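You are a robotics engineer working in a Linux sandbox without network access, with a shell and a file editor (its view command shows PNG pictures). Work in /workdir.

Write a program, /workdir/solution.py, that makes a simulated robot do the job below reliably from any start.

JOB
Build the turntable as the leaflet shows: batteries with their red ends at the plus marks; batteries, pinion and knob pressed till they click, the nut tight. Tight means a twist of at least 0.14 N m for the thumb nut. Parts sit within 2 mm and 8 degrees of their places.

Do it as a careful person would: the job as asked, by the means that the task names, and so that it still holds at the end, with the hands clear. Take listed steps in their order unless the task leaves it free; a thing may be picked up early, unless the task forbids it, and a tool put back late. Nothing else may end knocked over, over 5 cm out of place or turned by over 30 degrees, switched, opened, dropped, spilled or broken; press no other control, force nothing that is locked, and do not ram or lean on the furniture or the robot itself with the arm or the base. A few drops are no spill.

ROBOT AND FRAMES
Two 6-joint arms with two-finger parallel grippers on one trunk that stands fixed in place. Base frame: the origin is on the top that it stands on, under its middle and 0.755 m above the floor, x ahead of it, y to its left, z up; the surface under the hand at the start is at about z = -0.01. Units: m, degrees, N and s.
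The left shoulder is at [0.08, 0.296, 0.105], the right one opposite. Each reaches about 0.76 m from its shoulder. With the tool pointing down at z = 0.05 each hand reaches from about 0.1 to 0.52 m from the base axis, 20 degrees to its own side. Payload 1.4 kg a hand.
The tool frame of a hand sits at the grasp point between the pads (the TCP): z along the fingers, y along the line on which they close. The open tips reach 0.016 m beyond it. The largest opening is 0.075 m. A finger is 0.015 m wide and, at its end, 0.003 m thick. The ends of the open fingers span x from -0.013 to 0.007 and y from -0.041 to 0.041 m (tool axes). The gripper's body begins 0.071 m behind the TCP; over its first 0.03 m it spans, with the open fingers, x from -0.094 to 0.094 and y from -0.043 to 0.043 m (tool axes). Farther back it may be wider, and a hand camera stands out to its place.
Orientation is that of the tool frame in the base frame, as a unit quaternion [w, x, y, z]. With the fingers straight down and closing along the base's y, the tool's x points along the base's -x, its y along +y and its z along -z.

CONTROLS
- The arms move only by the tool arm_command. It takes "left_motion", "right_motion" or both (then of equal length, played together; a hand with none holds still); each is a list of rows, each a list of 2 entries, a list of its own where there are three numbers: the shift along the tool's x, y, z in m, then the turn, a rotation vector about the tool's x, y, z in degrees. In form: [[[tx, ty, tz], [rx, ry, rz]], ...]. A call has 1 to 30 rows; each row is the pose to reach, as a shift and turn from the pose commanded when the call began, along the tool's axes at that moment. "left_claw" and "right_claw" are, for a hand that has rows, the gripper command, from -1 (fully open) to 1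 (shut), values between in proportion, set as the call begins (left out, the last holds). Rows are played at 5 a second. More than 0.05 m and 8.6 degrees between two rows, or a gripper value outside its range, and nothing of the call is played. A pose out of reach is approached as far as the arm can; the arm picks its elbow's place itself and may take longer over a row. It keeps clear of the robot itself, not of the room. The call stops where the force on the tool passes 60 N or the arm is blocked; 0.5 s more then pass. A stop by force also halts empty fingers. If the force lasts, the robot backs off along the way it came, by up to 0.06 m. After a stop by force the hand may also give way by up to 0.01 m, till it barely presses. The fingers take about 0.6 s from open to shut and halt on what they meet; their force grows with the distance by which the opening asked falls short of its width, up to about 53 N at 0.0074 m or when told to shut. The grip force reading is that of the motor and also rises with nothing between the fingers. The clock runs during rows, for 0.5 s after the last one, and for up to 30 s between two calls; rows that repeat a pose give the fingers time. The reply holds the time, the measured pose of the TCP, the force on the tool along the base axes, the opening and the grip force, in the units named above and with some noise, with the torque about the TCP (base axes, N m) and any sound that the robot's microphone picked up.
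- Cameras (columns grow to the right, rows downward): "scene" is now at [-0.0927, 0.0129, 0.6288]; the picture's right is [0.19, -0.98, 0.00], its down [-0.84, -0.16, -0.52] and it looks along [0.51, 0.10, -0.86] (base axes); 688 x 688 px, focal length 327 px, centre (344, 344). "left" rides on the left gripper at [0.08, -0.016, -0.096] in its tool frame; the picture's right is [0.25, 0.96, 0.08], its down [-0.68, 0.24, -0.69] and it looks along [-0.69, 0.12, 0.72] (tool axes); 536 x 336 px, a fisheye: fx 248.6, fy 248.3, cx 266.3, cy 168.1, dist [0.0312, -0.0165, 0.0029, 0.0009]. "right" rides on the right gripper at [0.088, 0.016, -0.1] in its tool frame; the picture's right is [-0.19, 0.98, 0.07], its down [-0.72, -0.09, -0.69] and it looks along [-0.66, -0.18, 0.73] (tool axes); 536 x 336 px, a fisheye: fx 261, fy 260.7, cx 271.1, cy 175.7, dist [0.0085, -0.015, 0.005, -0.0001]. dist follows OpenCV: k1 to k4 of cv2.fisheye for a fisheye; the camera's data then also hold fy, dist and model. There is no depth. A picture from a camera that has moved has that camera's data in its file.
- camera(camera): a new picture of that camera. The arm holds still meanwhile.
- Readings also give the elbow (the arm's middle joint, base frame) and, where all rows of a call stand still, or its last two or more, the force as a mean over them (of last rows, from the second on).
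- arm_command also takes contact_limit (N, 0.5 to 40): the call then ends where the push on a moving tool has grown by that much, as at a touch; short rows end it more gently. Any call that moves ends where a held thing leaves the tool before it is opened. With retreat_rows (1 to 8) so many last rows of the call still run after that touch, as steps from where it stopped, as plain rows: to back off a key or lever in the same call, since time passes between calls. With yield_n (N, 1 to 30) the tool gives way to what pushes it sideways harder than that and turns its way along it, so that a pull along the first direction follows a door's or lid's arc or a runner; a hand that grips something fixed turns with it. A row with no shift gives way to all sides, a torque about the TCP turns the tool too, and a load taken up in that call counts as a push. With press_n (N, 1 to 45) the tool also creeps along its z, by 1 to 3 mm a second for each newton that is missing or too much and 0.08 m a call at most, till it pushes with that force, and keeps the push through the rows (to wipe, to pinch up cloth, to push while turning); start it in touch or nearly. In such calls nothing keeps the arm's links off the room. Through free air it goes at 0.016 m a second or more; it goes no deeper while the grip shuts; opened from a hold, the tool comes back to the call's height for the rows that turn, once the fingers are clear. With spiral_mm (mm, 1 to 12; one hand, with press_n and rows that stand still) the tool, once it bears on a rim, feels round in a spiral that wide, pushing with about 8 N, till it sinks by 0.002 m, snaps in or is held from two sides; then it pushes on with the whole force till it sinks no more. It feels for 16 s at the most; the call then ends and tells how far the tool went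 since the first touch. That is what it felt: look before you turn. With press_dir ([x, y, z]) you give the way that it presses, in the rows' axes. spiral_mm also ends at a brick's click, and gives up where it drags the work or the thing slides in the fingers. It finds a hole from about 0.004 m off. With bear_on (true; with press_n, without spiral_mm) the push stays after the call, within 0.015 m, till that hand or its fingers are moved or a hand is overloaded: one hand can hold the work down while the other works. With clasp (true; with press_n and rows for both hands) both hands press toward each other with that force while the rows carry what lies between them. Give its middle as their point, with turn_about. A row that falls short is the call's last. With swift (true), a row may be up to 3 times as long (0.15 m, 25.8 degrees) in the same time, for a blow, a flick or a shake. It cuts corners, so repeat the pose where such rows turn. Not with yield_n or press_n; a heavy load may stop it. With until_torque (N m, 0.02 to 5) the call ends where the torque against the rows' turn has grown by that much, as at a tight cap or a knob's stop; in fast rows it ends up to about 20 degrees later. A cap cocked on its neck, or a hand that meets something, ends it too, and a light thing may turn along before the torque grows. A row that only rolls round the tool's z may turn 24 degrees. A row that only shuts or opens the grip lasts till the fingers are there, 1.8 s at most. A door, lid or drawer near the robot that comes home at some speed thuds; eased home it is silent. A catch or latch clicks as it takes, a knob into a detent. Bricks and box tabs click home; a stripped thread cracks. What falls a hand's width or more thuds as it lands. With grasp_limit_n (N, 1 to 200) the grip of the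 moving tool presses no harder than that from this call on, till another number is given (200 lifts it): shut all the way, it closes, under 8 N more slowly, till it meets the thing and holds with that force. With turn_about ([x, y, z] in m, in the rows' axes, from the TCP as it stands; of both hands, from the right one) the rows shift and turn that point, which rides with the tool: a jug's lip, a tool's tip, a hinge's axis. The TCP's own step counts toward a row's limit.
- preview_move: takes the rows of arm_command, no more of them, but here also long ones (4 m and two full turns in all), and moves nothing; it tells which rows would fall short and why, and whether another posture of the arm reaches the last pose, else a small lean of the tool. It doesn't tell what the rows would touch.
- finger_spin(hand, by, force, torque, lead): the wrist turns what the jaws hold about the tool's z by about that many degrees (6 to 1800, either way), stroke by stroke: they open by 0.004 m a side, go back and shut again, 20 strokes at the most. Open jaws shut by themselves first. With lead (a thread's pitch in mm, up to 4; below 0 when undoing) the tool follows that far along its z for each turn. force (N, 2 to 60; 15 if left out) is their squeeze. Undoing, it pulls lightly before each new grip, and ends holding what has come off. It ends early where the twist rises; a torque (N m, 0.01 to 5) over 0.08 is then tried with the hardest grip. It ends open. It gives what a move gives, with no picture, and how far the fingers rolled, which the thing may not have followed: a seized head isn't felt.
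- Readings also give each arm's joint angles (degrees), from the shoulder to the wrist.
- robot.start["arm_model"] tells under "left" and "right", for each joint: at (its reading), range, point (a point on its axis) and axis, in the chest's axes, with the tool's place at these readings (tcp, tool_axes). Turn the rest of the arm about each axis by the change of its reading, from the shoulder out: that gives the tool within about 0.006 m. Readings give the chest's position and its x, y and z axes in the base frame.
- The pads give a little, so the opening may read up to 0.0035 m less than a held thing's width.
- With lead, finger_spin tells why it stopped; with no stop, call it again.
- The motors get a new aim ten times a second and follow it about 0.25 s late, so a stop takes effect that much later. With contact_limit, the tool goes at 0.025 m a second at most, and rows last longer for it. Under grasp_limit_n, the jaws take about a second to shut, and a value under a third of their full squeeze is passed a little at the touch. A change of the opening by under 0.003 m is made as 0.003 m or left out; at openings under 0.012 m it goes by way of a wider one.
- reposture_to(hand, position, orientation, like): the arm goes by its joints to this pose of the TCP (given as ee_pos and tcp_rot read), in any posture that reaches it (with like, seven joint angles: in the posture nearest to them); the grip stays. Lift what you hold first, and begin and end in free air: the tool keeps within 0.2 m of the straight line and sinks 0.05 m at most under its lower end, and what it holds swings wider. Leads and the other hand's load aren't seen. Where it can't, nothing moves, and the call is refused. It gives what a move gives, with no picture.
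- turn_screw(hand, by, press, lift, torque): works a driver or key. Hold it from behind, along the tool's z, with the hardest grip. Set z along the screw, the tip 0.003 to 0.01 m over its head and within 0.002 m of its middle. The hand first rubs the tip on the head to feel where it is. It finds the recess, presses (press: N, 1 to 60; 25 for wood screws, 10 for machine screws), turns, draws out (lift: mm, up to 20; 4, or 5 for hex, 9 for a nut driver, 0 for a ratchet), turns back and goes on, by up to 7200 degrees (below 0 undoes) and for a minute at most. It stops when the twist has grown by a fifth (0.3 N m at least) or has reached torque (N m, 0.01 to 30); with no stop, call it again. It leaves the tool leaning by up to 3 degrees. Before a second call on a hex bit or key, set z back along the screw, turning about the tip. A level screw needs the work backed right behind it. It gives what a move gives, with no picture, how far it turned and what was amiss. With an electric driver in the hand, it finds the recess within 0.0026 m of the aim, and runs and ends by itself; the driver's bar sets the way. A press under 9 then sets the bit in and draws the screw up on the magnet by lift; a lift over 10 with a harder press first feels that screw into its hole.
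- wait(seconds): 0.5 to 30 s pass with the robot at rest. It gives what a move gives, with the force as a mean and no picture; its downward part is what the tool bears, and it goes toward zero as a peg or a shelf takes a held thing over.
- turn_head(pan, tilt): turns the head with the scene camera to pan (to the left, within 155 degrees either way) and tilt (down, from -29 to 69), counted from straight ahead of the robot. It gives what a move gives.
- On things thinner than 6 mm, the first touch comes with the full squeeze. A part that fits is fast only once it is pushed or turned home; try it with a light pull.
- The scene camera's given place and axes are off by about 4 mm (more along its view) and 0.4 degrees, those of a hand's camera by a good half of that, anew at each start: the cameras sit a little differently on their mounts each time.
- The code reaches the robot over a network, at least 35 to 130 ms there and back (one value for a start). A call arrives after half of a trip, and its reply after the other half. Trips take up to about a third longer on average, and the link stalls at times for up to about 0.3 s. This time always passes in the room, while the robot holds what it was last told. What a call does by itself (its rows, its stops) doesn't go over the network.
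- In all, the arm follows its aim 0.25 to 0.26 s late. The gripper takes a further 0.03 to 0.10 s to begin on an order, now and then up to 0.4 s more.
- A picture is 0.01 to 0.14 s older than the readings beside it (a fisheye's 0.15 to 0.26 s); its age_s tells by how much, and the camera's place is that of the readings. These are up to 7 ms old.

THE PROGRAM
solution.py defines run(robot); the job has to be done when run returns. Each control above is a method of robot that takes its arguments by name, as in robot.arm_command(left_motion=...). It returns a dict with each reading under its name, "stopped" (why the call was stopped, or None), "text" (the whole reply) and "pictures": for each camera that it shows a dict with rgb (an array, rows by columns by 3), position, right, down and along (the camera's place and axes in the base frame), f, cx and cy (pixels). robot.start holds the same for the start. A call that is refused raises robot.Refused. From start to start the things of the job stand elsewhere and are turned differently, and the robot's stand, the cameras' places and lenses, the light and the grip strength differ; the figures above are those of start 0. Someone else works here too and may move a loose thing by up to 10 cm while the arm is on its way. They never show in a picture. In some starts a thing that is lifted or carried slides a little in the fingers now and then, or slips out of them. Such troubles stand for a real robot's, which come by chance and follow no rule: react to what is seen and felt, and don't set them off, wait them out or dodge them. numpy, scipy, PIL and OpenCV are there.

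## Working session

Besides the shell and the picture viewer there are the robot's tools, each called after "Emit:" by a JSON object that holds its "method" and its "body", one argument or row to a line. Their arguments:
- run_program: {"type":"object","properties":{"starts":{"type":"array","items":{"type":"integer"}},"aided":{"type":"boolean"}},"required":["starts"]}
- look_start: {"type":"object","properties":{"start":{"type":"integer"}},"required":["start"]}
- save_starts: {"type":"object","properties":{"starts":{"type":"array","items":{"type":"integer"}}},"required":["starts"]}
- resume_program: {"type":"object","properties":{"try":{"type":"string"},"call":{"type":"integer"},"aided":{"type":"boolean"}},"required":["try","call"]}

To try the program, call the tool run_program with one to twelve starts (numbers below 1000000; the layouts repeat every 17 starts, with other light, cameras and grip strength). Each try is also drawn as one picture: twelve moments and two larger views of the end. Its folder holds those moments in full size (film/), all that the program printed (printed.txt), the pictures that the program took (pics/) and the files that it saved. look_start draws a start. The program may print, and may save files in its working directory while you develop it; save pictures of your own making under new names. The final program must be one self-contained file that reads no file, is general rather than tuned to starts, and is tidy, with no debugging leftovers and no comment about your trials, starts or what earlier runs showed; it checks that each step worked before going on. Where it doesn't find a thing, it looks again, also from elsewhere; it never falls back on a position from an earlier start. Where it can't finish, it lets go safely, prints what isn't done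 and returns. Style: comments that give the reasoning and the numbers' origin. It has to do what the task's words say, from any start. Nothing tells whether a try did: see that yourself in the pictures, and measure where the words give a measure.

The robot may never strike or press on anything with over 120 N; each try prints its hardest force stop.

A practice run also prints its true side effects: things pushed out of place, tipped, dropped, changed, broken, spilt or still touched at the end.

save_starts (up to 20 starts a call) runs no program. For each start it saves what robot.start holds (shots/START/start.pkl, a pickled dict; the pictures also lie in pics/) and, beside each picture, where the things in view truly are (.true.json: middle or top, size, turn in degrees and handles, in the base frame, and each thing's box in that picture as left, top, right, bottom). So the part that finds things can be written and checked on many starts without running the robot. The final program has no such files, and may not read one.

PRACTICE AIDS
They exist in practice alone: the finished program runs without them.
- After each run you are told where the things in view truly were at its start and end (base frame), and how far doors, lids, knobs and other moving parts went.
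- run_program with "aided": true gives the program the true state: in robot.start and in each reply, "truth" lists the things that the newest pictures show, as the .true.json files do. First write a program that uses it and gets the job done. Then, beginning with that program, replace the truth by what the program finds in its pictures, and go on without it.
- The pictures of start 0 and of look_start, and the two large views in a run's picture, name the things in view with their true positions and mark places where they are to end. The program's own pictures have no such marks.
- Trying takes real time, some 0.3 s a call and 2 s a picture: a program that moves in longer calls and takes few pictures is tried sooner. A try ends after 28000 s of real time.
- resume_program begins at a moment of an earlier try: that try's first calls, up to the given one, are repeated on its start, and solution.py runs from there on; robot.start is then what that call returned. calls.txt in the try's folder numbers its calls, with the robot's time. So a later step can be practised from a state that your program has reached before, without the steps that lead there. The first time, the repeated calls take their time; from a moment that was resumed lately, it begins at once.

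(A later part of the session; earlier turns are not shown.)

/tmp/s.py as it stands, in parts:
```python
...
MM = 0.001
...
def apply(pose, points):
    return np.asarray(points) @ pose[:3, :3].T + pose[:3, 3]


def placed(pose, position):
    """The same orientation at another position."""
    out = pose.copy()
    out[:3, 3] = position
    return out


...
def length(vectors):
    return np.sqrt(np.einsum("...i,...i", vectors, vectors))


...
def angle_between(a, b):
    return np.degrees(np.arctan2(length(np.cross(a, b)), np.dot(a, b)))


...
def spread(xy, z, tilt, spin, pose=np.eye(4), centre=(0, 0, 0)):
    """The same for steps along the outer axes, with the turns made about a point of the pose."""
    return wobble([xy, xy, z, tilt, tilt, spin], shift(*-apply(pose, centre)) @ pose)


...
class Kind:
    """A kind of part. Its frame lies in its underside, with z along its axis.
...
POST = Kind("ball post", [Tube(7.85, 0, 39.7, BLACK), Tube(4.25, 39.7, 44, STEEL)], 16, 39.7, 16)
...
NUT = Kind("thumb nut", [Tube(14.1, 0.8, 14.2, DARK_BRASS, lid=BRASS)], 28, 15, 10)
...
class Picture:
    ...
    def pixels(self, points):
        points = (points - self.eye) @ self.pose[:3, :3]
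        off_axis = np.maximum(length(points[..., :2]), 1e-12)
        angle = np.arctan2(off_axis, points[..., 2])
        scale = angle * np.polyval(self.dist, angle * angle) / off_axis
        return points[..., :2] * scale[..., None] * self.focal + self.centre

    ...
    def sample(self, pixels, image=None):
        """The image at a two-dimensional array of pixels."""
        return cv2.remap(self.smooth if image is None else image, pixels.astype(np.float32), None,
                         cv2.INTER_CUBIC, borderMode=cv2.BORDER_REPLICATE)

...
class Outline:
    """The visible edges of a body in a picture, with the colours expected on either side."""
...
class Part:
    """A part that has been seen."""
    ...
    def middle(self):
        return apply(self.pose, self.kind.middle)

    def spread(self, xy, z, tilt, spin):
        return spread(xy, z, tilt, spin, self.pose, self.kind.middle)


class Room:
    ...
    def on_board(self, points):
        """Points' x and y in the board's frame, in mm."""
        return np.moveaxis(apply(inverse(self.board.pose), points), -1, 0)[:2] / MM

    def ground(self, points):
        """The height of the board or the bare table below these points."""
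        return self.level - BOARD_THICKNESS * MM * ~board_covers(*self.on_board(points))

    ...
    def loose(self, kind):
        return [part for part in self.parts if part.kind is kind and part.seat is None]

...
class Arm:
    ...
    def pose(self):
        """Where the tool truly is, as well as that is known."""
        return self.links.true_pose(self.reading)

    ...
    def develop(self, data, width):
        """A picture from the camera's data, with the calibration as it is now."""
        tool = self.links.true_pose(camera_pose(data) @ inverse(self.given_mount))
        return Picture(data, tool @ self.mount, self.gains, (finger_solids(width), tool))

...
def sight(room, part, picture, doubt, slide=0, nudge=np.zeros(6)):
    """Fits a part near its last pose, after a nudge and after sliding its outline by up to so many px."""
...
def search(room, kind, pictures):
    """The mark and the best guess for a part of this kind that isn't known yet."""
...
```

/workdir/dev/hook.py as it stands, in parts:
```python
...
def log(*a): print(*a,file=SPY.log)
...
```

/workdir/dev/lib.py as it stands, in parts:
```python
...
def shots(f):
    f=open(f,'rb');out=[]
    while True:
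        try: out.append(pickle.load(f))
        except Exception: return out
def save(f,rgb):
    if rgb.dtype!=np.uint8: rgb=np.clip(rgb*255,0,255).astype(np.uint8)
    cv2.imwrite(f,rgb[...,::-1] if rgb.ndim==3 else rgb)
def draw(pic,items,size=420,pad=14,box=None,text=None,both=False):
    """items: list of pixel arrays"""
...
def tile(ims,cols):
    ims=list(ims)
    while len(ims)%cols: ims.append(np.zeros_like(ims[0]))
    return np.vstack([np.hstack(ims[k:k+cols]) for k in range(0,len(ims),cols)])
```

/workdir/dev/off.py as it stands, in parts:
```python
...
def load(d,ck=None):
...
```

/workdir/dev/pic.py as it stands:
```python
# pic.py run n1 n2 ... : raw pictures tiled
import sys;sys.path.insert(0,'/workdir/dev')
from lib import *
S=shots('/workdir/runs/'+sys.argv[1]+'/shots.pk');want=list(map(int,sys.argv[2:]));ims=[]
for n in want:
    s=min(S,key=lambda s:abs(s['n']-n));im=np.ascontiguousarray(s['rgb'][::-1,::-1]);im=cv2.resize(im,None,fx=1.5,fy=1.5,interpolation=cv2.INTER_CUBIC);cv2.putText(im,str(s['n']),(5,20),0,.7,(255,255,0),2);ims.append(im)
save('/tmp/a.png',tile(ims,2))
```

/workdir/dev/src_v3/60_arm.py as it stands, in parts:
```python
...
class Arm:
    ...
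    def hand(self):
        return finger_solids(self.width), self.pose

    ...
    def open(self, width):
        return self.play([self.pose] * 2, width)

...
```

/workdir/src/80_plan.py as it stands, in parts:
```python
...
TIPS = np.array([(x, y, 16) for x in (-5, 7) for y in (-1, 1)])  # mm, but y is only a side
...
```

```bash
cd /workdir && cat dev/off.py; n=$(grep -n "FIND ball post 0 0.52" runs/050_start75/log.txt | cut -d: -f1); sed -n "$((n-3)),$((n+45))p" runs/050_start75/log.txt | cut -c1-150 | grep -v "^way"; cat src/30_picture.py
```

```text
# offline helpers
import sys;sys.path.insert(0,'/workdir/dev')
import lib
from lib import *
class _S: log=open('/tmp/off.log','w',buffering=1);n=0;truth=None
lib.SPY=_S
def load(d,ck=None):
    f=sorted(glob.glob(d+'/ck*.pkl'),key=lambda f:int(f.split('ck')[-1][:-4]))[-1] if ck is None else f'{d}/ck{ck}.pkl'
    st=pickle.load(open(f,'rb'));sh=shots(d+'/shots.pk');T={}
    for s in sh:
        for t in s['truth'] or []:
            k=(t['name'],)+tuple(np.round(t['centre'],3))
            if not any(o[0]==k[0] and length(np.array(o[1:])-k[1:])<.005 for o in T): T[k]=t
    A={a.side:a for a in st['arms']}
    for a in st['arms']: a.rest=a.lookout(40 if a.side=='left' else 0)
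    return st,A,sh,list(T.values())
def named(T,n): return [t for t in T if t['name']==n]
def true_housing(T):
    h=named(T,'turntable housing')[0];l=named(T,'turntable leaflet')[0]
    yaw=heading(np.array(l['centre'])-h['centre'])-heading([.125,.3195])
    return shift(*h['centre'][:2],h['foot_top_z'][0])@turn(z=yaw)
def true_board(T): return true_housing(T)@shift(.05,-.043)
def dirs(n): return sorted(glob.glob(f'/workdir/runs/{n}_*'),key=lambda d:int(d.split('start')[1]))
def survey_data(d):
    st,A,sh,T=load(d);room=st['room'];room.parts=[room.board,Part(FEET,np.eye(4))]+[p for p in room.parts if p.kind.name in('housing','platter')]
    return st,A,room,T,[A[s['cam']].develop(s,s['read'][s['cam']+'_gripper_width']*1e3) for s in sh[2:]]
class Replay:
    """feeds recorded pictures back, for the steps up to the survey's end"""
def rebuild(d):
    """calibration from the recorded shots of a run"""
    sh=shots(d+'/shots.pk');room=Room();arms=[]
    class R: start=None
    for side in('left','right'):
        s=[s for s in sh if s['cam']==side][0];R.start=dict(s['read'],pictures={side:s});a=Arm(R,side,room);arms.append(a)
        a.look=lambda a=a,s=s:a.develop(s,a.width);calibrate_mount(a);del a.look;a.robot=None
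    arms[0].other,arms[1].other=arms[::-1];A={a.side:a for a in arms}
    S=[(A[s['cam']],s) for s in sh[2:16]];find_board(room,developed(S))
    for a in arms: balance_colours(a,developed(S,a))
    room.housing=find_big(room,HOUSING,developed(S));platter=find_big(room,PLATTER,developed(S));room.parts+=[room.housing,platter];sg=[]
    for i,s in enumerate(sh[16:38]):
        arm=A[s['cam']];part=platter if 10<=i<18 else room.housing;arm.reading=camera_pose(s)@inverse(arm.given_mount)
        fit=sight(room,part,arm.develop(s,75),spread(30,30,6,10),slide=40)
        if fit.support>.6 and fit.count>60:
            sg.append((arm,arm.reading,part,inverse(arm.pose)@fit.pose,np.linalg.inv(np.linalg.cholesky(fit.doubt+spread(1,1,.2,.2)))));solve_links(arms,sg)
    room.board.pose[2,3]=room.housing.pose[2,3];find_board(room,developed(S))
    pickle.dump(dict(arms=arms,room=room),open(d+'/ck999.pkl','wb'))
def survey_set(d):
    """room with only the big parts, arms, truth and the pictures up to the survey's end"""
    d='/workdir/runs/'+d;f=sorted(glob.glob(d+'/ck*.pkl'),key=lambda f:int(f.split('ck')[-1][:-4]))
    st=pickle.load(open(f[0],'rb'));n=int(f[0].split('ck')[-1][:-4])
    if isinstance(st,dict): st=pickle.load(open(f[-1],'rb'));n=9999
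    else:
        st=dict(room=st.room,arms=st.arms)
        for l in open(d+'/log.txt'):
            if l.startswith('  #'): n=int(l.split()[0][1:])
            if l.startswith('redness'): break
    sh=[s for s in shots(d+'/shots.pk') if s['n']<=n];T={}
    for s in sh:
        for t in s['truth'] or []:
            k=(t['name'],)+tuple(np.round(t['centre'],3))
            if not any(o[0]==k[0] and length(np.array(o[1:])-k[1:])<.005 for o in T): T[k]=t
    A={a.side:a for a in st['arms']};room=st['room']
    for a in st['arms']: a.rest=a.lookout(40 if a.side=='left' else 0)
    room.parts=[room.board,Part(FEET,np.eye(4))]+[p for p in room.parts if p.kind.name in('housing','platter')]
    return st,room,list(T.values()),[A[s['cam']].develop(s,s['read'][s['cam']+'_gripper_width']*1e3) for s in sh[2:]]
search ball post [ 17.5  407.5   -7.31] 0.5208297407925505
search ball post [370.   285.     1.69] 0.5208297407925505
search ball post [267.5  320.     1.69] 0.5208297407925505
FIND ball post 0 0.52 [148.43 236.55  20.03] [0.01 0.04 1.  ]
  #131 t268.8 l 18 [-271.5 -288.8  -36.7] {'claw': -1.0} -> [180.7 251.2  96.5] F [0.1, 0.6, 0.6] w 75.0 0.1  
  #132 camera left
  #133 t274.0 l 20 [-21.1 -37.6  17.7] {'claw': -1.0} -> [156.4 208.8 100.5] F [2.3, -0.6, 1.7] w 75.0 0.0  
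  #134 camera left
search ball post [ 212.5  -317.5     1.69] 0.28643850925945813
search ball post [ 312.5  -317.5     1.69] 0.338713034809491
search ball post [380.   215.     1.69] 0.338713034809491
search ball post [ 12.5  282.5   -7.31] 0.338713034809491
search ball post [140.   555.     1.69] 0.338713034809491
search ball post [ 265.   -240.      1.69] 0.338713034809491
search ball post [147.5  490.     1.69] 0.43156496737271166
search ball post [155.   425.     1.69] 0.43156496737271166
search ball post [162.5  360.     1.69] 0.43156496737271166
search ball post [370.    65.    -7.31] 0.43156496737271166
search ball post [ 212.5  -317.5     1.69] 0.43156496737271166
search ball post [ 215.   -217.5     1.69] 0.43156496737271166
search ball post [377.5  237.5    1.69] 0.43156496737271166
search ball post [220.    85.    -7.31] 0.43156496737271166
search ball post [375.   257.5    1.69] 0.43156496737271166
search ball post [  7.5  300.    -7.31] 0.43156496737271166
search ball post [480.   337.5    1.69] 0.43156496737271166
search ball post [ 42.5  177.5   -7.31] 0.43156496737271166
search ball post [382.5  185.     1.69] 0.43156496737271166
search ball post [240.   695.     1.69] 0.43156496737271166
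search ball post [370.   285.     1.69] 0.43156496737271166
search ball post [245.   675.     1.69] 0.43156496737271166
search ball post [385.   162.5    1.69] 0.43156496737271166
search ball post [ 17.5  407.5   -7.31] 0.43156496737271166
FIND ball post 1 0.43 [143.48 484.85  24.86] [-0.06 -0.11  0.99]
  #135 t298.0 l 23 [ 14.  245.5 121.9] {'claw': -1.0} -> [125.4 482.5  99.7] F [0.7, -2.6, -0.6] w 75.0 0.1  
  #136 camera left
  #137 t306.0 l 25 [-57.6 -10.5   2.3] {'claw': -1.0} -> [179.1 455.9  98.5] F [0.3, -0.4, 0.6] w 75.0 0.1  
  #138 camera left
search ball post [ 212.5  -317.5     1.69] 0.28643850925945813
search ball post [ 312.5  -317.5     1.69] 0.338713034809491
search ball post [380.   215.     1.69] 0.338713034809491
search ball post [ 12.5  282.5   -7.31] 0.338713034809491
search ball post [140.   555.     1.69] 0.338713034809491
search ball post [ 265.   -240.      1.69] 0.338713034809491
search ball post [147.5  490.     1.69] 0.338713034809491

# ----------------------------------------------------------------------------
# Pictures, and fitting a solid model to the edges in them.
# ----------------------------------------------------------------------------

def likeness(colours, wanted, hue_spread=0.3, shade_spread=0.6):
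    """From 1 for the same colour down to 0. The spreads are relative to the brightness."""
    colours, wanted = np.maximum(colours, 0) + 0.06, np.float32(wanted) + np.full(3, 0.06, np.float32)
    seen, due = (each @ np.full((3, 1), 1 / 3, np.float32) for each in (colours, wanted))
    hue, shade = length(colours / seen - wanted / due), np.log(seen / due)[..., 0]
    return np.exp(-(shade / shade_spread) ** 2 - (hue / hue_spread) ** 2)


def edge_field(image):
    """Slopes as squared complex numbers: with its angle doubled, an edge is the same whichever side is brighter."""
    down, right = np.gradient(np.log(image + 0.1), axis=(0, 1))
    return ((right + 1j * down) ** 2).sum(-1)


class Picture:
    """A hand camera's picture with its lens, the camera's pose and the hand's (solids, pose)."""

    def __init__(self, data, pose, gains, hand):
        self.pose, self.eye, self.hand = pose, pose[:3, 3], hand
        self.smooth = cv2.GaussianBlur(np.float32(data["rgb"] * (gains / 255)), (0, 0), 0.7)
        self.focal = np.array([data["f"], data["fy"]])
        self.centre = np.array([data["cx"], data["cy"]])
        self.dist = np.r_[np.asarray(data["dist"])[::-1], 1.0]
        self.size = np.array(self.smooth.shape[1::-1])

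    def pixels(self, points):
        points = (points - self.eye) @ self.pose[:3, :3]
        off_axis = np.maximum(length(points[..., :2]), 1e-12)
        angle = np.arctan2(off_axis, points[..., 2])
        scale = angle * np.polyval(self.dist, angle * angle) / off_axis
        return points[..., :2] * scale[..., None] * self.focal + self.centre

    def rays(self, pixels):
        flat = (pixels - self.centre) / self.focal
        angle = radius = np.maximum(length(flat), 1e-12)
        for _ in range(5):
            angle = radius / np.polyval(self.dist, angle * angle)
        rays = np.concatenate([flat * (np.sin(angle) / radius)[..., None], np.cos(angle)[..., None]], -1)
        return rays @ self.pose[:3, :3].T

    def shows(self, pixels, margin=4):
        """Whether pixels lie in the frame and in the lens's image circle (radius 275 px)."""
        return (((pixels > margin) & (pixels < self.size - 1 - margin)).all(-1)
                & (length(pixels - self.centre) < 265 - margin))

    def clear(self):
        """An image that is 1 where the room shows, and 0 on and near the fingers."""
        pixels = np.mgrid[2:self.size[0]:4, 2:self.size[1]:4].T
        depth, _ = cast_rays([self.hand], self.eye, self.rays(pixels).reshape(-1, 3))
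        clear = np.isinf(depth).reshape(pixels.shape[:2]) & self.shows(pixels, 0)
        return cv2.resize(cv2.erode(np.float32(clear), None, borderValue=0), self.size)

    def standing_out(self):
        """An image that is near 1 where the colour differs from that of its surroundings."""
        small = np.uint8(255 * self.smooth[2::4, 2::4].clip(0, 1))
        return 1 - likeness(self.smooth, cv2.resize(cv2.medianBlur(small, 25), self.size) / np.float32(255), 0.2, 0.35)

    def roundness(self, radius):
        """An image that is high where edges run round a pixel at about this radius (px), whatever the colours."""
        edges = edge_field(self.smooth)
        edges /= abs(edges) + 0.02 ** 2
        y, x = np.mgrid[:2 * int(1.5 * radius) + 1, :2 * int(1.5 * radius) + 1] - int(1.5 * radius)
        ring = np.exp(-(6 * np.hypot(x, y) / radius - 6) ** 2 + 2j * np.arctan2(y, x))
        score = (cv2.filter2D(edges.real, -1, ring.real) + cv2.filter2D(edges.imag, -1, ring.imag)) / abs(ring).sum()
        return cv2.dilate(score.clip(0) ** 2, np.ones((7, 7)))

    def sample(self, pixels, image=None):
        """The image at a two-dimensional array of pixels."""
        return cv2.remap(self.smooth if image is None else image, pixels.astype(np.float32), None,
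                         cv2.INTER_CUBIC, borderMode=cv2.BORDER_REPLICATE)

    def colours_at(self, points):
        return self.sample(self.pixels(points)[None])[0]

    def sees(self, points):
        """Whether points lie in the frame, clear of the fingers."""
        return self.sample(self.pixels(points)[None], self.clear)[0] > 0.5


class Outline:
    """The visible edges of a body in a picture, with the colours expected on either side."""

    def __init__(self, picture, solids, pose, others=(), step_px=3.0):
        self.picture = picture
        eye = apply(inverse(pose), picture.eye)
        spacing = step_px * length(eye) / picture.focal[0]
        parts = [(*solid.outline(eye, spacing), solid.mirrors) for solid in solids if solid.outlined]
        points, tangents = (np.vstack([part[k] for part in parts]) for k in (0, 1))
        mirrors = np.concatenate([np.full(len(part[0]), part[2]) for part in parts])
        pixels = picture.pixels(apply(pose, points))
        along = picture.pixels(apply(pose, points + 0.1 * MM * tangents)) - pixels
        normals = unit(along)[:, ::-1] * [1, -1]
        keep = picture.shows(pixels)
        points, pixels, normals, mirrors = points[keep], pixels[keep], normals[keep], mirrors[keep]

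        # Rays just beside the edge tell whether it is hidden. Rays 2.2 px off tell
        # whether another edge lies so near that the blur would merge the two.
        offsets = np.array([-2.2, -0.2, 0.2, 2.2])
        rays = picture.rays(pixels + offsets[:, None, None] * normals)
        depth, colours = cast_rays([(solids, pose), *others], picture.eye, rays.reshape(-1, 3))
        depth, colours = depth.reshape(4, -1), colours.reshape(4, -1, 3)
        behind = np.minimum(depth[1], depth[2]) - length(apply(pose, points) - picture.eye)
        known = np.nan_to_num(colours, nan=5.0)
        changes = np.diff(known, axis=0)
        sizes = np.minimum(length(changes), 0.7)
        alike = (changes * changes[1]).sum(-1) > 0
        clutter = (sizes * np.where(alike, 2.0, 0.7))[[0, 2]].max(0)
        # A ray that grazes a steep wall meets it some millimetres before the edge.
        keep = (behind > -8 * MM) & (sizes[1] > 0.15) & (clutter < sizes[1])
        self.points, self.pixels, self.normals = points[keep], pixels[keep], normals[keep]
        colours[:, mirrors] = np.nan  # bright metal may mirror anything from the dark hand to the lamp
        self.before, self.after = colours[1, keep], colours[2, keep]

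    def strengths(self, reach):
        """How strongly the colour changes as expected, every half pixel along each normal."""
        offsets = np.arange(-reach - 2, reach + 2.25, 0.5)
        strip = self.picture.sample(self.pixels[:, None] + offsets[:, None] * self.normals[:, None])
        # Where the model doesn't know the background, the picture supplies it.
        before = np.where(np.isnan(self.before[:, None]), strip[:, :-8], self.before[:, None])
        after = np.where(np.isnan(self.after[:, None]), strip[:, 8:], self.after[:, None])
        slope = strip[:, 5:-3] - strip[:, 3:-5]
        agreement = (unit(slope) * unit(after - before)).sum(-1)
        return offsets[4:-4], length(slope) * np.clip(0.5 + agreement, 0, 1)

    def matches(self, reach):
        """The three strongest edges across each point: their offsets in px and strengths."""
        offsets, strength = self.strengths(reach)
        left, middle, right = strength[:, :-2], strength[:, 1:-1], strength[:, 2:]
        peaks = np.where((middle > left) & (middle >= right), middle, 0)
        fine = offsets[1:-1] + 0.25 * (right - left) / np.maximum(2 * middle - left - right, 1e-6)
        best = np.argsort(-peaks, axis=1)[:, :3]
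        return np.take_along_axis(fine, best, 1), np.take_along_axis(peaks, best, 1)

    def best_slide(self, reach, blur):
        """The shift, within reach px, that lays the outline on the strongest edges."""
        pixels = self.pixels.round().astype(int)
        low, high = pixels.min(0), pixels.max(0)
        crop = self.picture.sample(np.mgrid[low[0] - reach:high[0] + reach + 1, low[1] - reach:high[1] + reach + 1].T)
        down, right = np.gradient(cv2.GaussianBlur(crop, (0, 0), blur) * blur, axis=(0, 1))
        score = np.zeros((2 * reach + 1, 2 * reach + 1))
        for (u, v), normal, change in zip(pixels - low, self.normals, self.after - self.before):
            window = np.s_[v:v + 2 * reach + 1, u:u + 2 * reach + 1]
            slope = normal[0] * right[window] + normal[1] * down[window]
            score += np.tanh((length(slope) if np.isnan(change[0]) else slope @ change) / 0.08)
        return np.array(np.unravel_index(score.argmax(), score.shape))[::-1] - reach

    def moves(self, pose):
        """How far each point lies along its normal when the body has this pose (px)."""
        return ((self.picture.pixels(apply(pose, self.points)) - self.pixels) * self.normals).sum(1)

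    def jacobian(self, pose):
        here = self.moves(pose)
        return np.array([(self.moves(nudged(pose, 0.01 * axis)) - here) / 0.01 for axis in np.eye(6)]).T


class Fit:
    """A body's pose, fitted to the edges of one picture.

    doubt is the covariance of a pose (mm and degrees, as in nudged). support is
    the share of the outline's points that lie on an edge, and count their number.
    weakest is that share for the worst direction: a long shadow has sides, but no ends.
    """

    def __init__(self, picture, solids, guess, doubt, others=(), reaches=(8, 4, 2.5), start=None):
        self.pose = guess if start is None else start
        self.support, self.weakest, self.count, self.doubt = 0.0, 0.0, 0, doubt
        prior = np.linalg.inv(doubt)
        for reach in reaches:
            outline = Outline(picture, solids, self.pose, others)
            if len(outline.points) < 8:
                return
            found, strength = outline.matches(reach)
            # Slopes under 0.015 a pixel are grain; from 0.06 on an edge counts in full.
            trust = np.clip((strength - 0.015) / 0.045, 0, 1) * strength / (strength[:, :1] + 1e-6)
            jacobian = outline.jacobian(self.pose)
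            rows = np.arange(len(found))
            for scale in np.geomspace(reach / 2, max(0.5, reach / 6), 5):
                errors = found - outline.moves(self.pose)[:, None]
                likely = trust / (1 + (errors / scale) ** 2) ** 2
                error, weight = errors[rows, likely.argmax(1)], likely.max(1)
                # Neighbouring points err together, so each counts as if 2 * scale px off.
                weighted = jacobian.T * weight / (2 * scale) ** 2
                self.doubt = np.linalg.inv(weighted @ jacobian + prior)
                pull = weighted @ error + prior @ difference(self.pose, guess)
                self.pose = nudged(self.pose, self.doubt @ pull)
        on_edge = (trust * (abs(found - outline.moves(self.pose)[:, None]) < 1.0)).max(1)
        facing = (outline.normals @ circle(8)[:4, :2].T) ** 2 + 1e-6
        self.count, self.support = len(found), (on_edge > 0.15).mean()
        self.weakest = (on_edge @ facing / facing.sum(0)).min()


def slid(picture, solids, pose, others, reach, blur=1.4):
    """A coarse fit: the pose swung about the camera till the outline meets edges."""
    outline = Outline(picture, solids, pose, others, step_px=4.0)
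    if len(outline.points) < 8:
        return pose
    middle = np.median(outline.pixels, axis=0)
    before, after = picture.rays(middle), picture.rays(middle + outline.best_slide(reach, blur))
    return about(picture.eye, swing(before, after)) @ pose
```

```bash
cd /workdir && python dev/pic.py 050_start80 852 854 858 882
```

```text
(no output)
```

View /tmp/a.png

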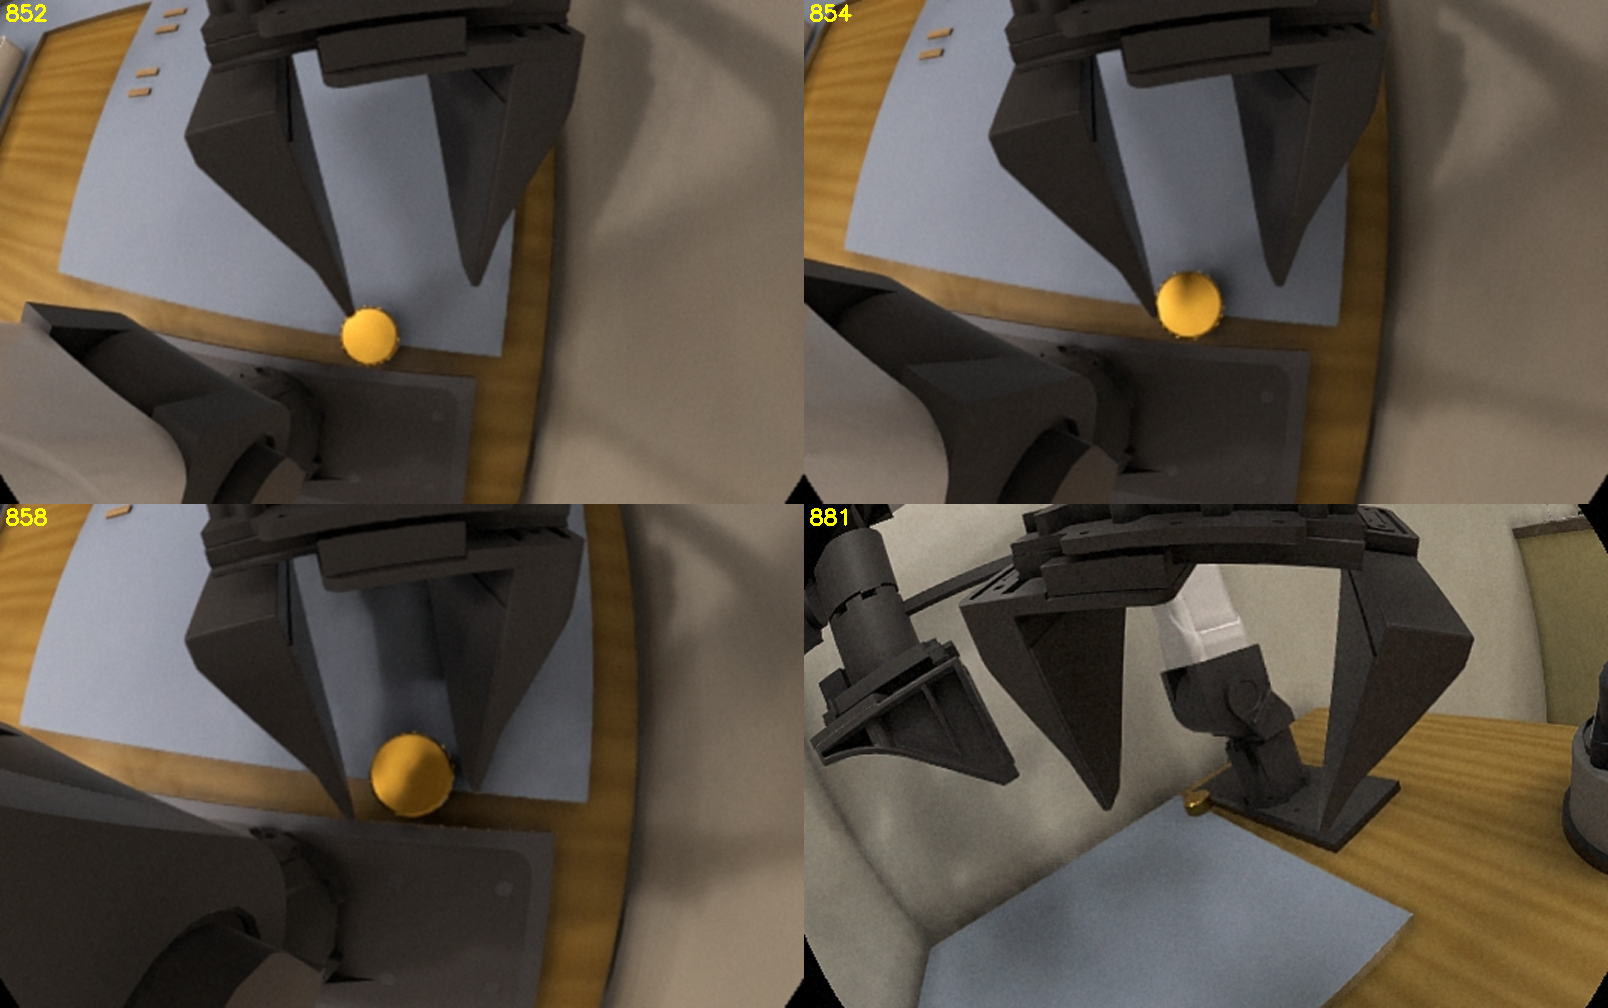

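```bash
cd /workdir && cat > /tmp/t.py <<'P'
import sys;sys.path.insert(0,'/workdir/dev')
from off import *
job=pickle.load(open('/workdir/runs/050_start80/ck871.pkl','rb'));room=job.room;A={a.side:a for a in job.arms}
S={s['n']:s for s in shots('/workdir/runs/050_start80/shots.pk')}
nut=room.loose(NUT)[0];print(nut.middle*1e3,room.level*1e3,room.on_board(nut.middle),A['right'].links.errors)
ims=[]
for n in (852,854,858,878):
    s=S[n];a=A[s['cam']];w=s['read'][s['cam']+'_gripper_width']*1e3;p=a.develop(s,w);tool=p.hand[1]
    tips=apply(tool,TIPS*[1,w/2+2.5,1]*MM);print(n,tool[:3,3]*1e3,'eye',p.eye*1e3,'tips z',tips[:,2]*1e3,room.ground(tips)*1e3)
    for z in (-2,8):
        q=Part(NUT,placed(np.eye(4),np.r_[nut.middle[:2],z*MM-.0075]));f=sight(room,q,p,q.spread(8,20,1,1),10);print('   ',z,apply(f.pose,NUT.middle)*1e3,f.support)
    ims.append(draw(p,[Outline(p,NUT.solids,f.pose).pixels],380))
save('/tmp/a.png',tile(ims,4))
P
python /tmp/t.py; python - <<'P'
import json
for t in json.load(open('/workdir/shots/80/pics/000_scene.true.json')):
    if t['name'] in('thumb nut','turntable housing','speed knob','pinion'): print(t)
P
```

```text
[ 120.   -355.57   -1.8 ] 1.217108063274049 [-172.6  -510.24] [-0.61 -1.13  0.58 -1.11  2.42  0.18  0.12  0.09  0.66  0.22 -0.09 -0.08 -1.25  0.05 -0.37  0.01  0.46 -3.16  0.52]
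852 [ 147.81 -378.05   82.8 ] eye [ 127.91 -389.69  209.25] tips z [62.87 70.38 68.66 76.17] [1.22 1.22 1.22 1.22]
    -2 [ 118.56 -354.39   -4.66] 1.0
    8 [ 118.99 -355.45   -0.39] 0.9230769230769231
854 [ 135.31 -367.64   55.63] eye [ 119.99 -379.01  182.73] tips z [35.62 43.61 41.76 49.75] [ 1.22  1.22  1.22 -7.78]
    -2 [ 120.31 -354.77   -0.46] 0.8787878787878788
    8 [ 120.42 -355.08    0.81] 0.7872340425531915
858 [ 123.92 -354.96   22.18] eye [ 111.71 -368.33  149.43] tips z [ 1.82 10.78  8.13 17.09] [ 1.22 -7.78  1.22 -7.78]
    -2 [ 121.25 -354.54   -1.9 ] 1.0
    8 [ 121.2  -354.61   -1.48] 1.0
878 [ 208.68 -322.42  125.91] eye [ 183.51 -361.01  245.9 ] tips z [109.15 109.17 113.21 113.24] [1.22 1.22 1.22 1.22]
    -2 [ 116.55 -357.11   -5.59] 0.8947368421052632
    8 [ 116.49 -357.2    -5.74] 0.8888888888888888Traceback (most recent call last):
  File "<stdin>", line 3, in <module>
TypeError: string indices must be integers, not 'str'
```

View /tmp/a.png

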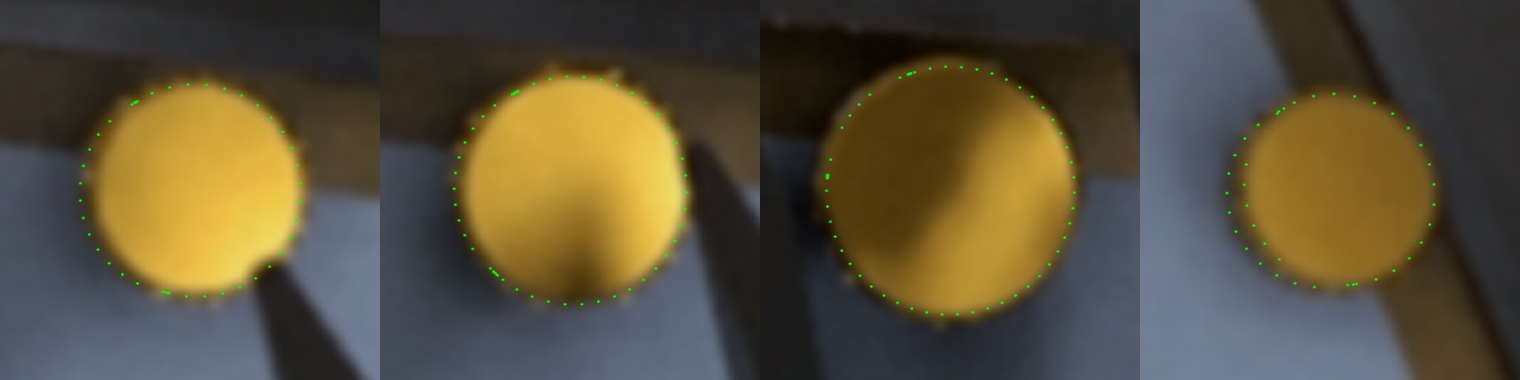

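```bash
cd /workdir && W=190 dev/tr 050_start75 1 22 0; echo; W=190 dev/tr 050_start75 2 16 6; echo; W=190 dev/tr 050_start74 1 10 5
```

```text
 #269 t749.3 l 7 [-150.4 6.5 83.5] {'claw': 0.25} -> [451.5 -15.7 55.7] F [-3.2, 2.8, -0.5] w 28.3 0.0 
loose battery [-1.29 -1.31 -0.19] [-0.14 -0.24 0. ] 0.89 79 mark 0.73
 #271 t750.6 l 3 [2. 43. 16.3] -> [498.9 -16.2 58.4] F [6.2, -5.2, 1.0] w 28.3 0.0 
loose battery [-1.36 3.64 -4.21] [-0.79 -1.58 0.78] 0.83 89 mark 0.7
 #273 t751.9 l 3 [8.1 -9.8 15.9] -> [496.2 -7.2 39.4] F [-0.4, 0.1, 0.7] w 28.3 0.1 
 #274 t752.9 l 2 [-0.3 -1.4 2.2] -> [495. -6.9 33.2] F [1.8, -1.3, -0.1] w 28.3 0.0 
 #275 t753.8 l 2 [-0.5 1.9 -3.2] -> [496.1 -8.4 40.5] F [-1.9, 1.6, -0.3] w 28.3 0.0 
 #276 t755.0 l 3 [0.4 -8.4 20.4] -> [495.9 -6.6 21. ] F [0.2, -2.9, 4.2] w 28.2 0.1 
 #277 t756.0 l 2 [-1. -2.6 5.9] -> [496.2 -6.3 20.1] F [1.3, -2.0, 3.2] w 28.2 0.1 
at grasp [1.22 3.2 -4.09 -0.63 0.03 -0.08] 2.8
 #279 t757.1 l 2 [-0.5 5.1 -16.7] -> [494.3 -8.4 27.9] F [-6.7, 5.7, -0.7] w 28.3 0.0 
 #280 t758.1 l 2 [0.9 4. -7.9] -> [493.9 -6.7 27.9] F [2.8, -1.7, -0.2] w 28.3 0.1 
 #281 t759.0 l 2 [-0.9 4.3 -7.9] -> [495.2 -8.4 41.5] F [1.6, -1.1, -0.4] w 28.3 0.0 
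 #282 t760.2 l 3 [0.2 -8.2 21.6] -> [496.2 -8.2 23.8] F [-2.6, 2.7, -0.6] w 28.3 0.1 
 #283 t761.1 l 2 [0.2 -4.2 8.5] -> [497.4 -8.8 20.2] F [2.3, -3.6, 2.8] w 28.2 0.1 
at grasp [-1.45 3.55 -4.23 -1.07 -0.27 -0.23] 2.8
 #285 t762.2 l 2 [2.1 4.6 -16.6] -> [493.9 -5.2 30.2] F [-5.7, 6.0, -1.3] w 28.3 0.2 
 #286 t763.2 l 2 [-2.1 3.8 -5.6] -> [495. -9. 36.6] F [-1.5, 1.3, -0.8] w 28.3 0.0 
 #287 t764.1 l 2 [1.5 0.7 0.2] -> [495.8 -7.1 34. ] F [-4.9, 4.4, -0.3] w 28.3 0.0 
 #288 t765.1 l 2 [-0.8 -5.7 14.5] -> [496.5 -6.1 21.1] F [2.4, -3.3, 3.1] w 28.2 0.0 
 #289 t766.3 l 2 [-1.4 -3.3 5.9] -> [496.8 -6.1 21.1] F [5.5, -5.2, 3.0] w 28.2 0.0 
at grasp [-0.01 2.62 -5.57 -0.36 -0.27 0.15] 2.8
TROUBLE the hand doesn't get down to the battery

 #446 t993.9 r 2 [6.9 -6.1 -17.4] -> [485.7 12.7 53.9] F [-0.5, -1.2, 0.5] w 32.4 0.0 
 #447 t994.9 r 2 [1.5 -2.9 -5.1] -> [486.3 13.1 58.2] F [-0.3, -0.6, -1.6] w 32.4 0.1 
 #448 t995.8 r 2 [0.2 -0.7 -1.5] -> [486.6 14. 60.9] F [0.9, 1.1, -1.4] w 32.4 0.1 
 #449 t996.8 r 2 [-6. 7.2 17.1] -> [486.5 14.4 43.7] F [1.3, 1.8, 0.4] w 32.4 0.0 
 #450 t997.8 r 2 [-1.4 2.6 5.6] -> [486.1 13.9 37.3] F [1.1, 1.6, -0.1] w 32.4 0.0 
at grasp [-0.82 0.34 -0.25 0.32 -0.27 0.17] 2.8
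 #452 t998.8 r 2 [0.1 0.6 2.4] {'claw': 0.28} -> [486.8 13.6 37.3] F [-0.4, 0.6, 0.1] w 27.4 0.0 
 #453 t999.8 r 2 [-0.8 0.6 2.8] {'claw': 0.39} -> [486.6 13.5 35.2] F [-1.6, -3.4, -0.7] w 23.4 0.1 
 #454 t1000.8 r 2 [-0.3 -0.1 1.5] {'claw': 0.49} -> [487.9 13.3 34.9] F [3.0, 3.8, 0.2] w 19.3 0.1 
 #455 t1001.8 r 2 [-1.1 0.9 1.2] {'claw': 0.6} -> [488.3 14.1 33.5] F [0.2, 0.3, 0.1] w 15.4 0.3 
 #456 t1003.6 r 5 [0. 0. 0.] {'claw': 1.0} -> [488.4 14. 33.4] F [1.3, 1.5, 1.9] w 13.3 53.9 
 #457 t1005.1 r 5 [16.6 -17.5 -43.8] -> [487.7 12.8 80. ] F [-1.0, -1.6, -1.2] w 13.3 53.9 
slid? 0.92 91 [4.99 -0.76 -3.1 -0.03 -3.57 0.12]
load battery [40.52 -0.17 29.75] [-0.95 -0. -0.32] [0. 0. 0. 0. 0. 0.] 0.92 91
release 1.0 [42.42 44.67 73.57 75.97 12.39 -40.61]
 #459 t1007.4 r 22 [-70.6 178.5 -83.8] -> [439.8 -21.6 193.6] F [0.4, 1.1, -0.3] w 0.0 41.6 stopped in row 5 (right hand): the held thing left the tool; the commanded pose is now the measure
TROUBLE stopped in row 5 (right hand): the held thing left the tool; the commanded pose is now the measured one
 #460 t1008.6 r 3 [0. 0. 0.] {'grasp_limit_n': 200, 'claw': 1.0} -> [439.8 -21.7 193.6] F [0.7, -1.0, -0.6] w 0.0 42.0 
 #461 t1015.3 r 29 [33.1 76.8 43.2] {'claw': -1.0} -> [409.7 -91.4 141.5] F [1.3, 0.0, 0.4] w 75.0 0.1 
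 #463 t1018.7 r 13 [28.4 -3.6 14.5] {'claw': -1.0} -> [400.4 -60.8 135.2] F [4.2, 1.4, 1.9] w 75.0 0.2 
 #465 t1021.5 r 10 [151.2 -213.3 -91.6] -> [262.5 -300. 151.8] F [-1.2, 1.0, -0.8] w 75.0 0.0 
 #466 t1027.7 l 25 [83.3 -409.5 57.7] {'claw': -1.0} -> [398. 41.5 119.2] F [-2.9, 3.0, -2.3] w 75.0 0.0 
 #468 t1034.2 l 25 [-250.1 300.7 -156.1] -> [217.7 418.2 149.7] F [-0.4, -0.7, 0.9] w 75.0 0.0 

 #849 t1110.3 l 3 [-0.8 -56.6 22.4] -> [127.8 28.3 50.6] F [1.0, 0.1, 1.0] w 42.3 0.0 
loose thumb nut [0.45 0.07 0.62] [-0.08 0.29 0.01] 0.84 74 mark 0.64
 #851 t1111.6 l 3 [3.6 0.9 24.1] -> [127.2 32.1 26.3] F [-0.4, -0.7, 0.6] w 42.3 0.0 
 #852 t1112.5 l 2 [-1.8 0.2 -0.1] -> [127.2 31.5 24.6] F [0.3, 0.4, -1.0] w 42.3 0.1 
 #853 t1113.5 l 2 [-1.3 0.4 -1.9] -> [128.2 31.4 25.3] F [0.0, 1.2, 0.1] w 42.3 0.1 
 #854 t1114.4 l 2 [-0. -0.6 9.8] -> [128.7 30.3 17.8] F [-0.3, 0.3, 1.4] w 42.3 0.0 
 #855 t1115.4 l 2 [0.9 -0.6 6.2] -> [128.4 29.9 11.4] F [0.1, 0.1, 0.6] w 42.3 0.2 
at grasp [-1.22 -0.85 1.01 -0.42 0.04 -0.04] 0.0
 #857 t1117.2 l 5 [0. 0. 0.] {'claw': 1.0} -> [128.4 29.5 11.3] F [0.3, -0.8, 0.9] w 26.9 59.3 
 #858 t1118.8 l 5 [-3.8 0.5 -49.9] -> [128.2 31.9 55.4] F [0.9, 0.0, -0.2] w 0.0 42.5 stopped in row 5 (left hand): the held thing left the tool; the commanded pose is now the measured one s
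TROUBLE stopped in row 5 (left hand): the held thing left the tool; the commanded pose is now the measured one
 #859 t1120.2 l 4 [-2.4 0.5 -40. ] -> [127.8 32.6 92.7] F [0.9, -2.6, 1.0] w 0.0 42.8 
 #860 t1121.4 l 3 [0. 0. 0.] {'grasp_limit_n': 200, 'claw': 1.0} -> [128.1 32.6 92.6] F [0.3, 0.7, -1.3] w 0.0 43.1 
 #861 t1125.1 l 14 [-4.5 36.2 -28.5] {'claw': -1.0} -> [164.4 42. 126.4] F [0.6, 0.0, -0.4] w 75.0 0.1 
 #863 t1127.9 l 10 [-39.3 -1.1 -9.4] {'claw': -1.0} -> [202.5 46.6 122.8] F [-0.3, -0.5, 0.2] w 75.0 0.1 
 #865 t1129.7 l 5 [106.4 -27.9 -6.2] {'claw': -1.0} -> [121.1 118.5 123.7] F [-0.3, 0.3, -0.3] w 75.0 0.1 
```

```bash
cd /workdir && cat > dev/ends2.py <<'P'
import sys;sys.path.insert(0,'/workdir/dev')
from off import *
E=pickle.load(open('/tmp/ends.pkl','rb'));ims=[]
BODY=Kind('b',POST.solids[:1],16,39.7,16)
for d,room,p,P,m in E:
    if p.kind is not POST or 'start75' in d: continue
    for v in P:
        q=Part(BODY,p.pose);wide=q.spread(4,2,4,6)
        f=max((sight(room,q,v,wide,s,np.r_[0,0,z,0,0,0]) for z in (0,-5,5) for s in (10,4)),key=lambda f:f.support+f.weakest);o=Outline(v,BODY.solids,f.pose)
        a=angle_between(v.eye-q.middle,q.pose[:3,2])
        ims.append(draw(v,[o.pixels[::3],v.pixels(apply(f.pose,[[0,0,.05]]))],250,pad=10,text=f'{d[:3]}.{d[9:]} {a:.0f} {f.support:.2f} {length(v.eye-q.middle)*1e3:.0f}'))
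save('/tmp/a.png',tile(ims,6))
P
python dev/ends2.py
```

```text
(no output)
```

View /tmp/a.png

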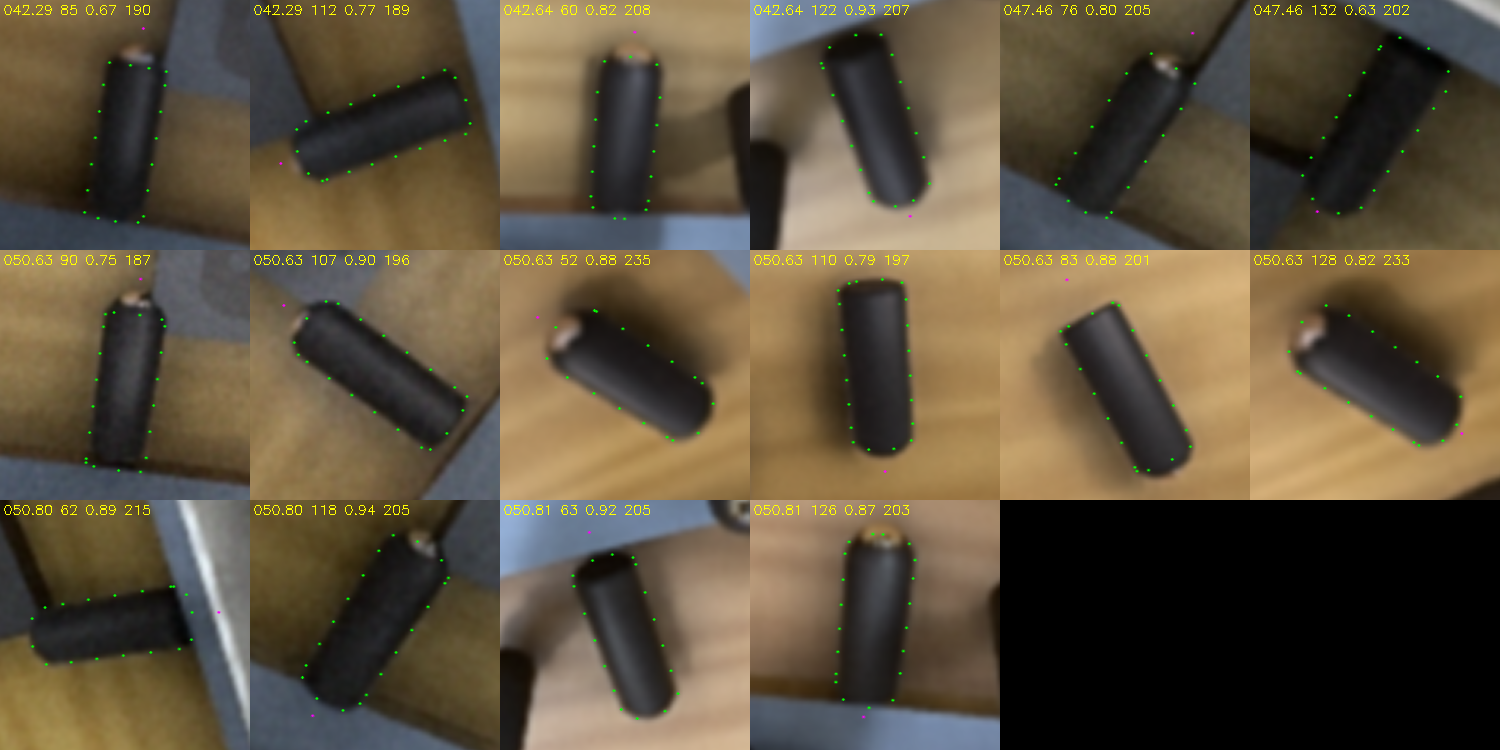

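```bash
cd /workdir && cat > dev/ends3.py <<'P'
import sys;sys.path.insert(0,'/workdir/dev')
from off import *
E=pickle.load(open('/tmp/ends.pkl','rb'));ims=[]
lab=iter([1,1,1,1,1,-1,-1,-1])
for d,room,p,P,m in E:
    if p.kind is not POST or 'start75' in d: continue
    L=next(lab);out=[]
    for k in (5,7,9):
      o=[]
      for v in P:
        pose=sight(room,p,v,p.spread(4,2,4,6),10).pose
        img=cv2.morphologyEx(np.log(v.smooth+.1),cv2.MORPH_TOPHAT,cv2.getStructuringElement(cv2.MORPH_ELLIPSE,(k,k))).max(-1)
        g=[v.sample(v.pixels(apply(pose,(np.mgrid[-3:4,-3:4,z-5:z+6].reshape(3,-1).T*MM)))[None],img).max() for z in (42,1)][::L]
        o.append(np.round(g,2).tolist())
      out.append(np.array(o).ravel())
    print(d,*out)
P
python dev/ends3.py
```

```text
042_start29 [0.37 0.07 0.11 0.1 ] [0.56 0.08 0.17 0.14] [0.73 0.09 0.22 0.22]
042_start64 [0.18 0.04 0.12 0.16] [0.27 0.06 0.2  0.24] [0.37 0.1  0.29 0.31]
047_start46 [0.72 0.11 0.15 0.14] [1.02 0.14 0.21 0.19] [1.2  0.19 0.25 0.28]
050_start63 [0.65 0.18 0.37 0.34] [0.82 0.2  0.39 0.34] [0.85 0.2  0.43 0.37]
050_start63 [0.46 0.04 0.07 0.11] [0.56 0.04 0.08 0.17] [0.63 0.05 0.08 0.26]
050_start63 [0.05 0.12 0.61 0.09] [0.13 0.18 0.69 0.11] [0.11 0.26 0.74 0.11]
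050_start80 [0.25 0.13 0.52 0.12] [0.27 0.2  0.82 0.12] [0.29 0.22 1.04 0.12]
050_start81 [0.11 0.11 0.52 0.06] [0.2  0.13 0.53 0.11] [0.28 0.22 0.53 0.16]
```

```bash
cd /workdir && grep -H "^loose" runs/04[2-7]*/log.txt runs/050*/log.txt | awk '{print $NF, $1, $2, $3, $(NF-3), $(NF-2)}' | sed 's/runs.//;s/.log.txt:loose//' | sort -n | awk '$1>0.12 && $1<0.53' | awk '{printf "%s %s %s %s/%s; ", $1,$2,$3,$(NF-1),$NF}'; echo; grep -h "^loose" runs/04[2-7]*/log.txt runs/050*/log.txt | wc -l
python - <<'P'
import glob,re,numpy as np
out=[]
for f in glob.glob('/workdir/runs/04[2-7]*/log.txt')+glob.glob('/workdir/runs/050*/log.txt'):
    buf=[]
    for l in open(f):
        m=re.search(r'#(\d+) .* F (\[.*?\])',l)
        if m: buf.append((round(np.linalg.norm(eval(m[2]))),f.split('/')[-2],int(m[1])))
        elif not l.startswith('  #'):
            if buf and not l.startswith(('PRESS','NOTE push')): out.append((*max(buf),l.split()[0]))
            buf=[]
out.sort(reverse=True);print(len(out),out[:40])
P
```

```text
0.25 042_start41 yellow 0.82/114; 0.25 042_start41 yellow 0.82/115; 0.26 050_start63 ball 0.34/62; 0.28 042_start41 yellow 0.88/103; 0.3 042_start41 yellow 0.9/104; 0.3 050_start63 ball 0.37/41; 0.31 050_start63 ball 0.4/63; 0.34 047_start46 ball 0.43/77; 0.34 050_start62 battery 0.49/101; 0.34 050_start63 ball 0.68/50; 0.36 042_start64 platter 0.49/223; 0.37 042_start29 platter 0.43/259; 0.37 050_start63 ball 0.5/38; 0.38 050_start75 ball 0.54/46; 0.39 050_start75 ball 0.55/47; 0.4 047_start46 ball 0.49/73; 0.4 050_start63 ball 0.6/55; 0.41 042_start29 platter 0.48/266; 0.41 042_start29 platter 0.5/223; 0.41 042_start41 pinion 0.55/49; 0.42 042_start29 platter 0.5/259; 0.42 050_start75 ball 0.6/47; 0.43 047_start46 battery 0.57/76; 0.44 047_start45 battery 0.68/69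; 0.46 042_start29 ball 0.54/76; 0.46 042_start29 battery 0.6/70; 0.47 042_start48 platter 0.56/222; 0.47 050_start63 ball 0.61/87; 0.47 050_start63 ball 0.65/65; 0.48 050_start62 pinion 0.58/52; 0.48 050_start63 ball 1.0/20; 0.49 047_start52 battery 0.65/94; 0.49 050_start63 ball 0.63/82; 0.5 042_start38 motor 0.71/83; 0.5 047_start46 battery 0.62/81; 0.5 047_start52 motor 0.67/85; 0.5 050_start63 ball 0.53/68; 0.5 050_start63 ball 0.64/77; 0.5 050_start65 blue 0.63/86; 0.5 050_start75 red 0.66/169; 0.51 042_start38 red 0.67/178; 0.52 042_start48 ball 0.59/63; 0.52 042_start48 motor 0.72/85; 0.52 050_start63 ball 0.7/70; 0.52 050_start74 red 0.7/180; 
1006
8355 [(44, '050_start62', 963, 'TROUBLE'), (38, '050_start63', 592, 'TROUBLE'), (18, '050_start63', 661, 'slid?'), (18, '050_start62', 363, 'housing'), (17, '050_start62', 954, 'load'), (17, '047_start58', 1317, 'housing'), (17, '047_start58', 1313, 'housing'), (16, '050_start81', 794, 'load'), (16, '050_start62', 359, 'housing'), (16, '047_start58', 1324, 'housing'), (15, '050_start62', 956, 'load'), (14, '050_start72', 188, 'slid?'), (14, '050_start62', 958, 'release'), (13, '050_start63', 811, 'slid?'), (13, '050_start62', 960, 'load'), (13, '047_start58', 477, 'housing'), (13, '047_start58', 465, 'housing'), (13, '042_start29', 467, 'housing'), (12, '050_start63', 631, 'slid?'), (12, '047_start58', 468, 'housing'), (11, '050_start63', 751, 'slid?'), (11, '050_start62', 355, 'housing'), (11, '047_start58', 1153, 'housing'), (11, '047_start58', 474, 'housing'), (11, '047_start58', 459, 'housing'), (10, '050_start72', 270, 'load'), (10, '042_start64', 1105, 'at'), (9, '050_start81', 363, 'at'), (9, '050_start75', 279, 'at'), (9, '050_start62', 197, 'at'), (9, '047_start77', 1204, 'down'), (9, '047_start77', 888, 'slid?'),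 (9, '047_start58', 462, 'housing'), (9, '047_start58', 456, 'housing'), (9, '047_start58', 453, 'housing'), (9, '047_start58', 414, 'at'), (9, '047_start56', 71, 'links'), (9, '047_start55', 76, 'links'), (9, '047_start46', 757, 'housing'), (9, '047_start45', 651, 'load')]
```

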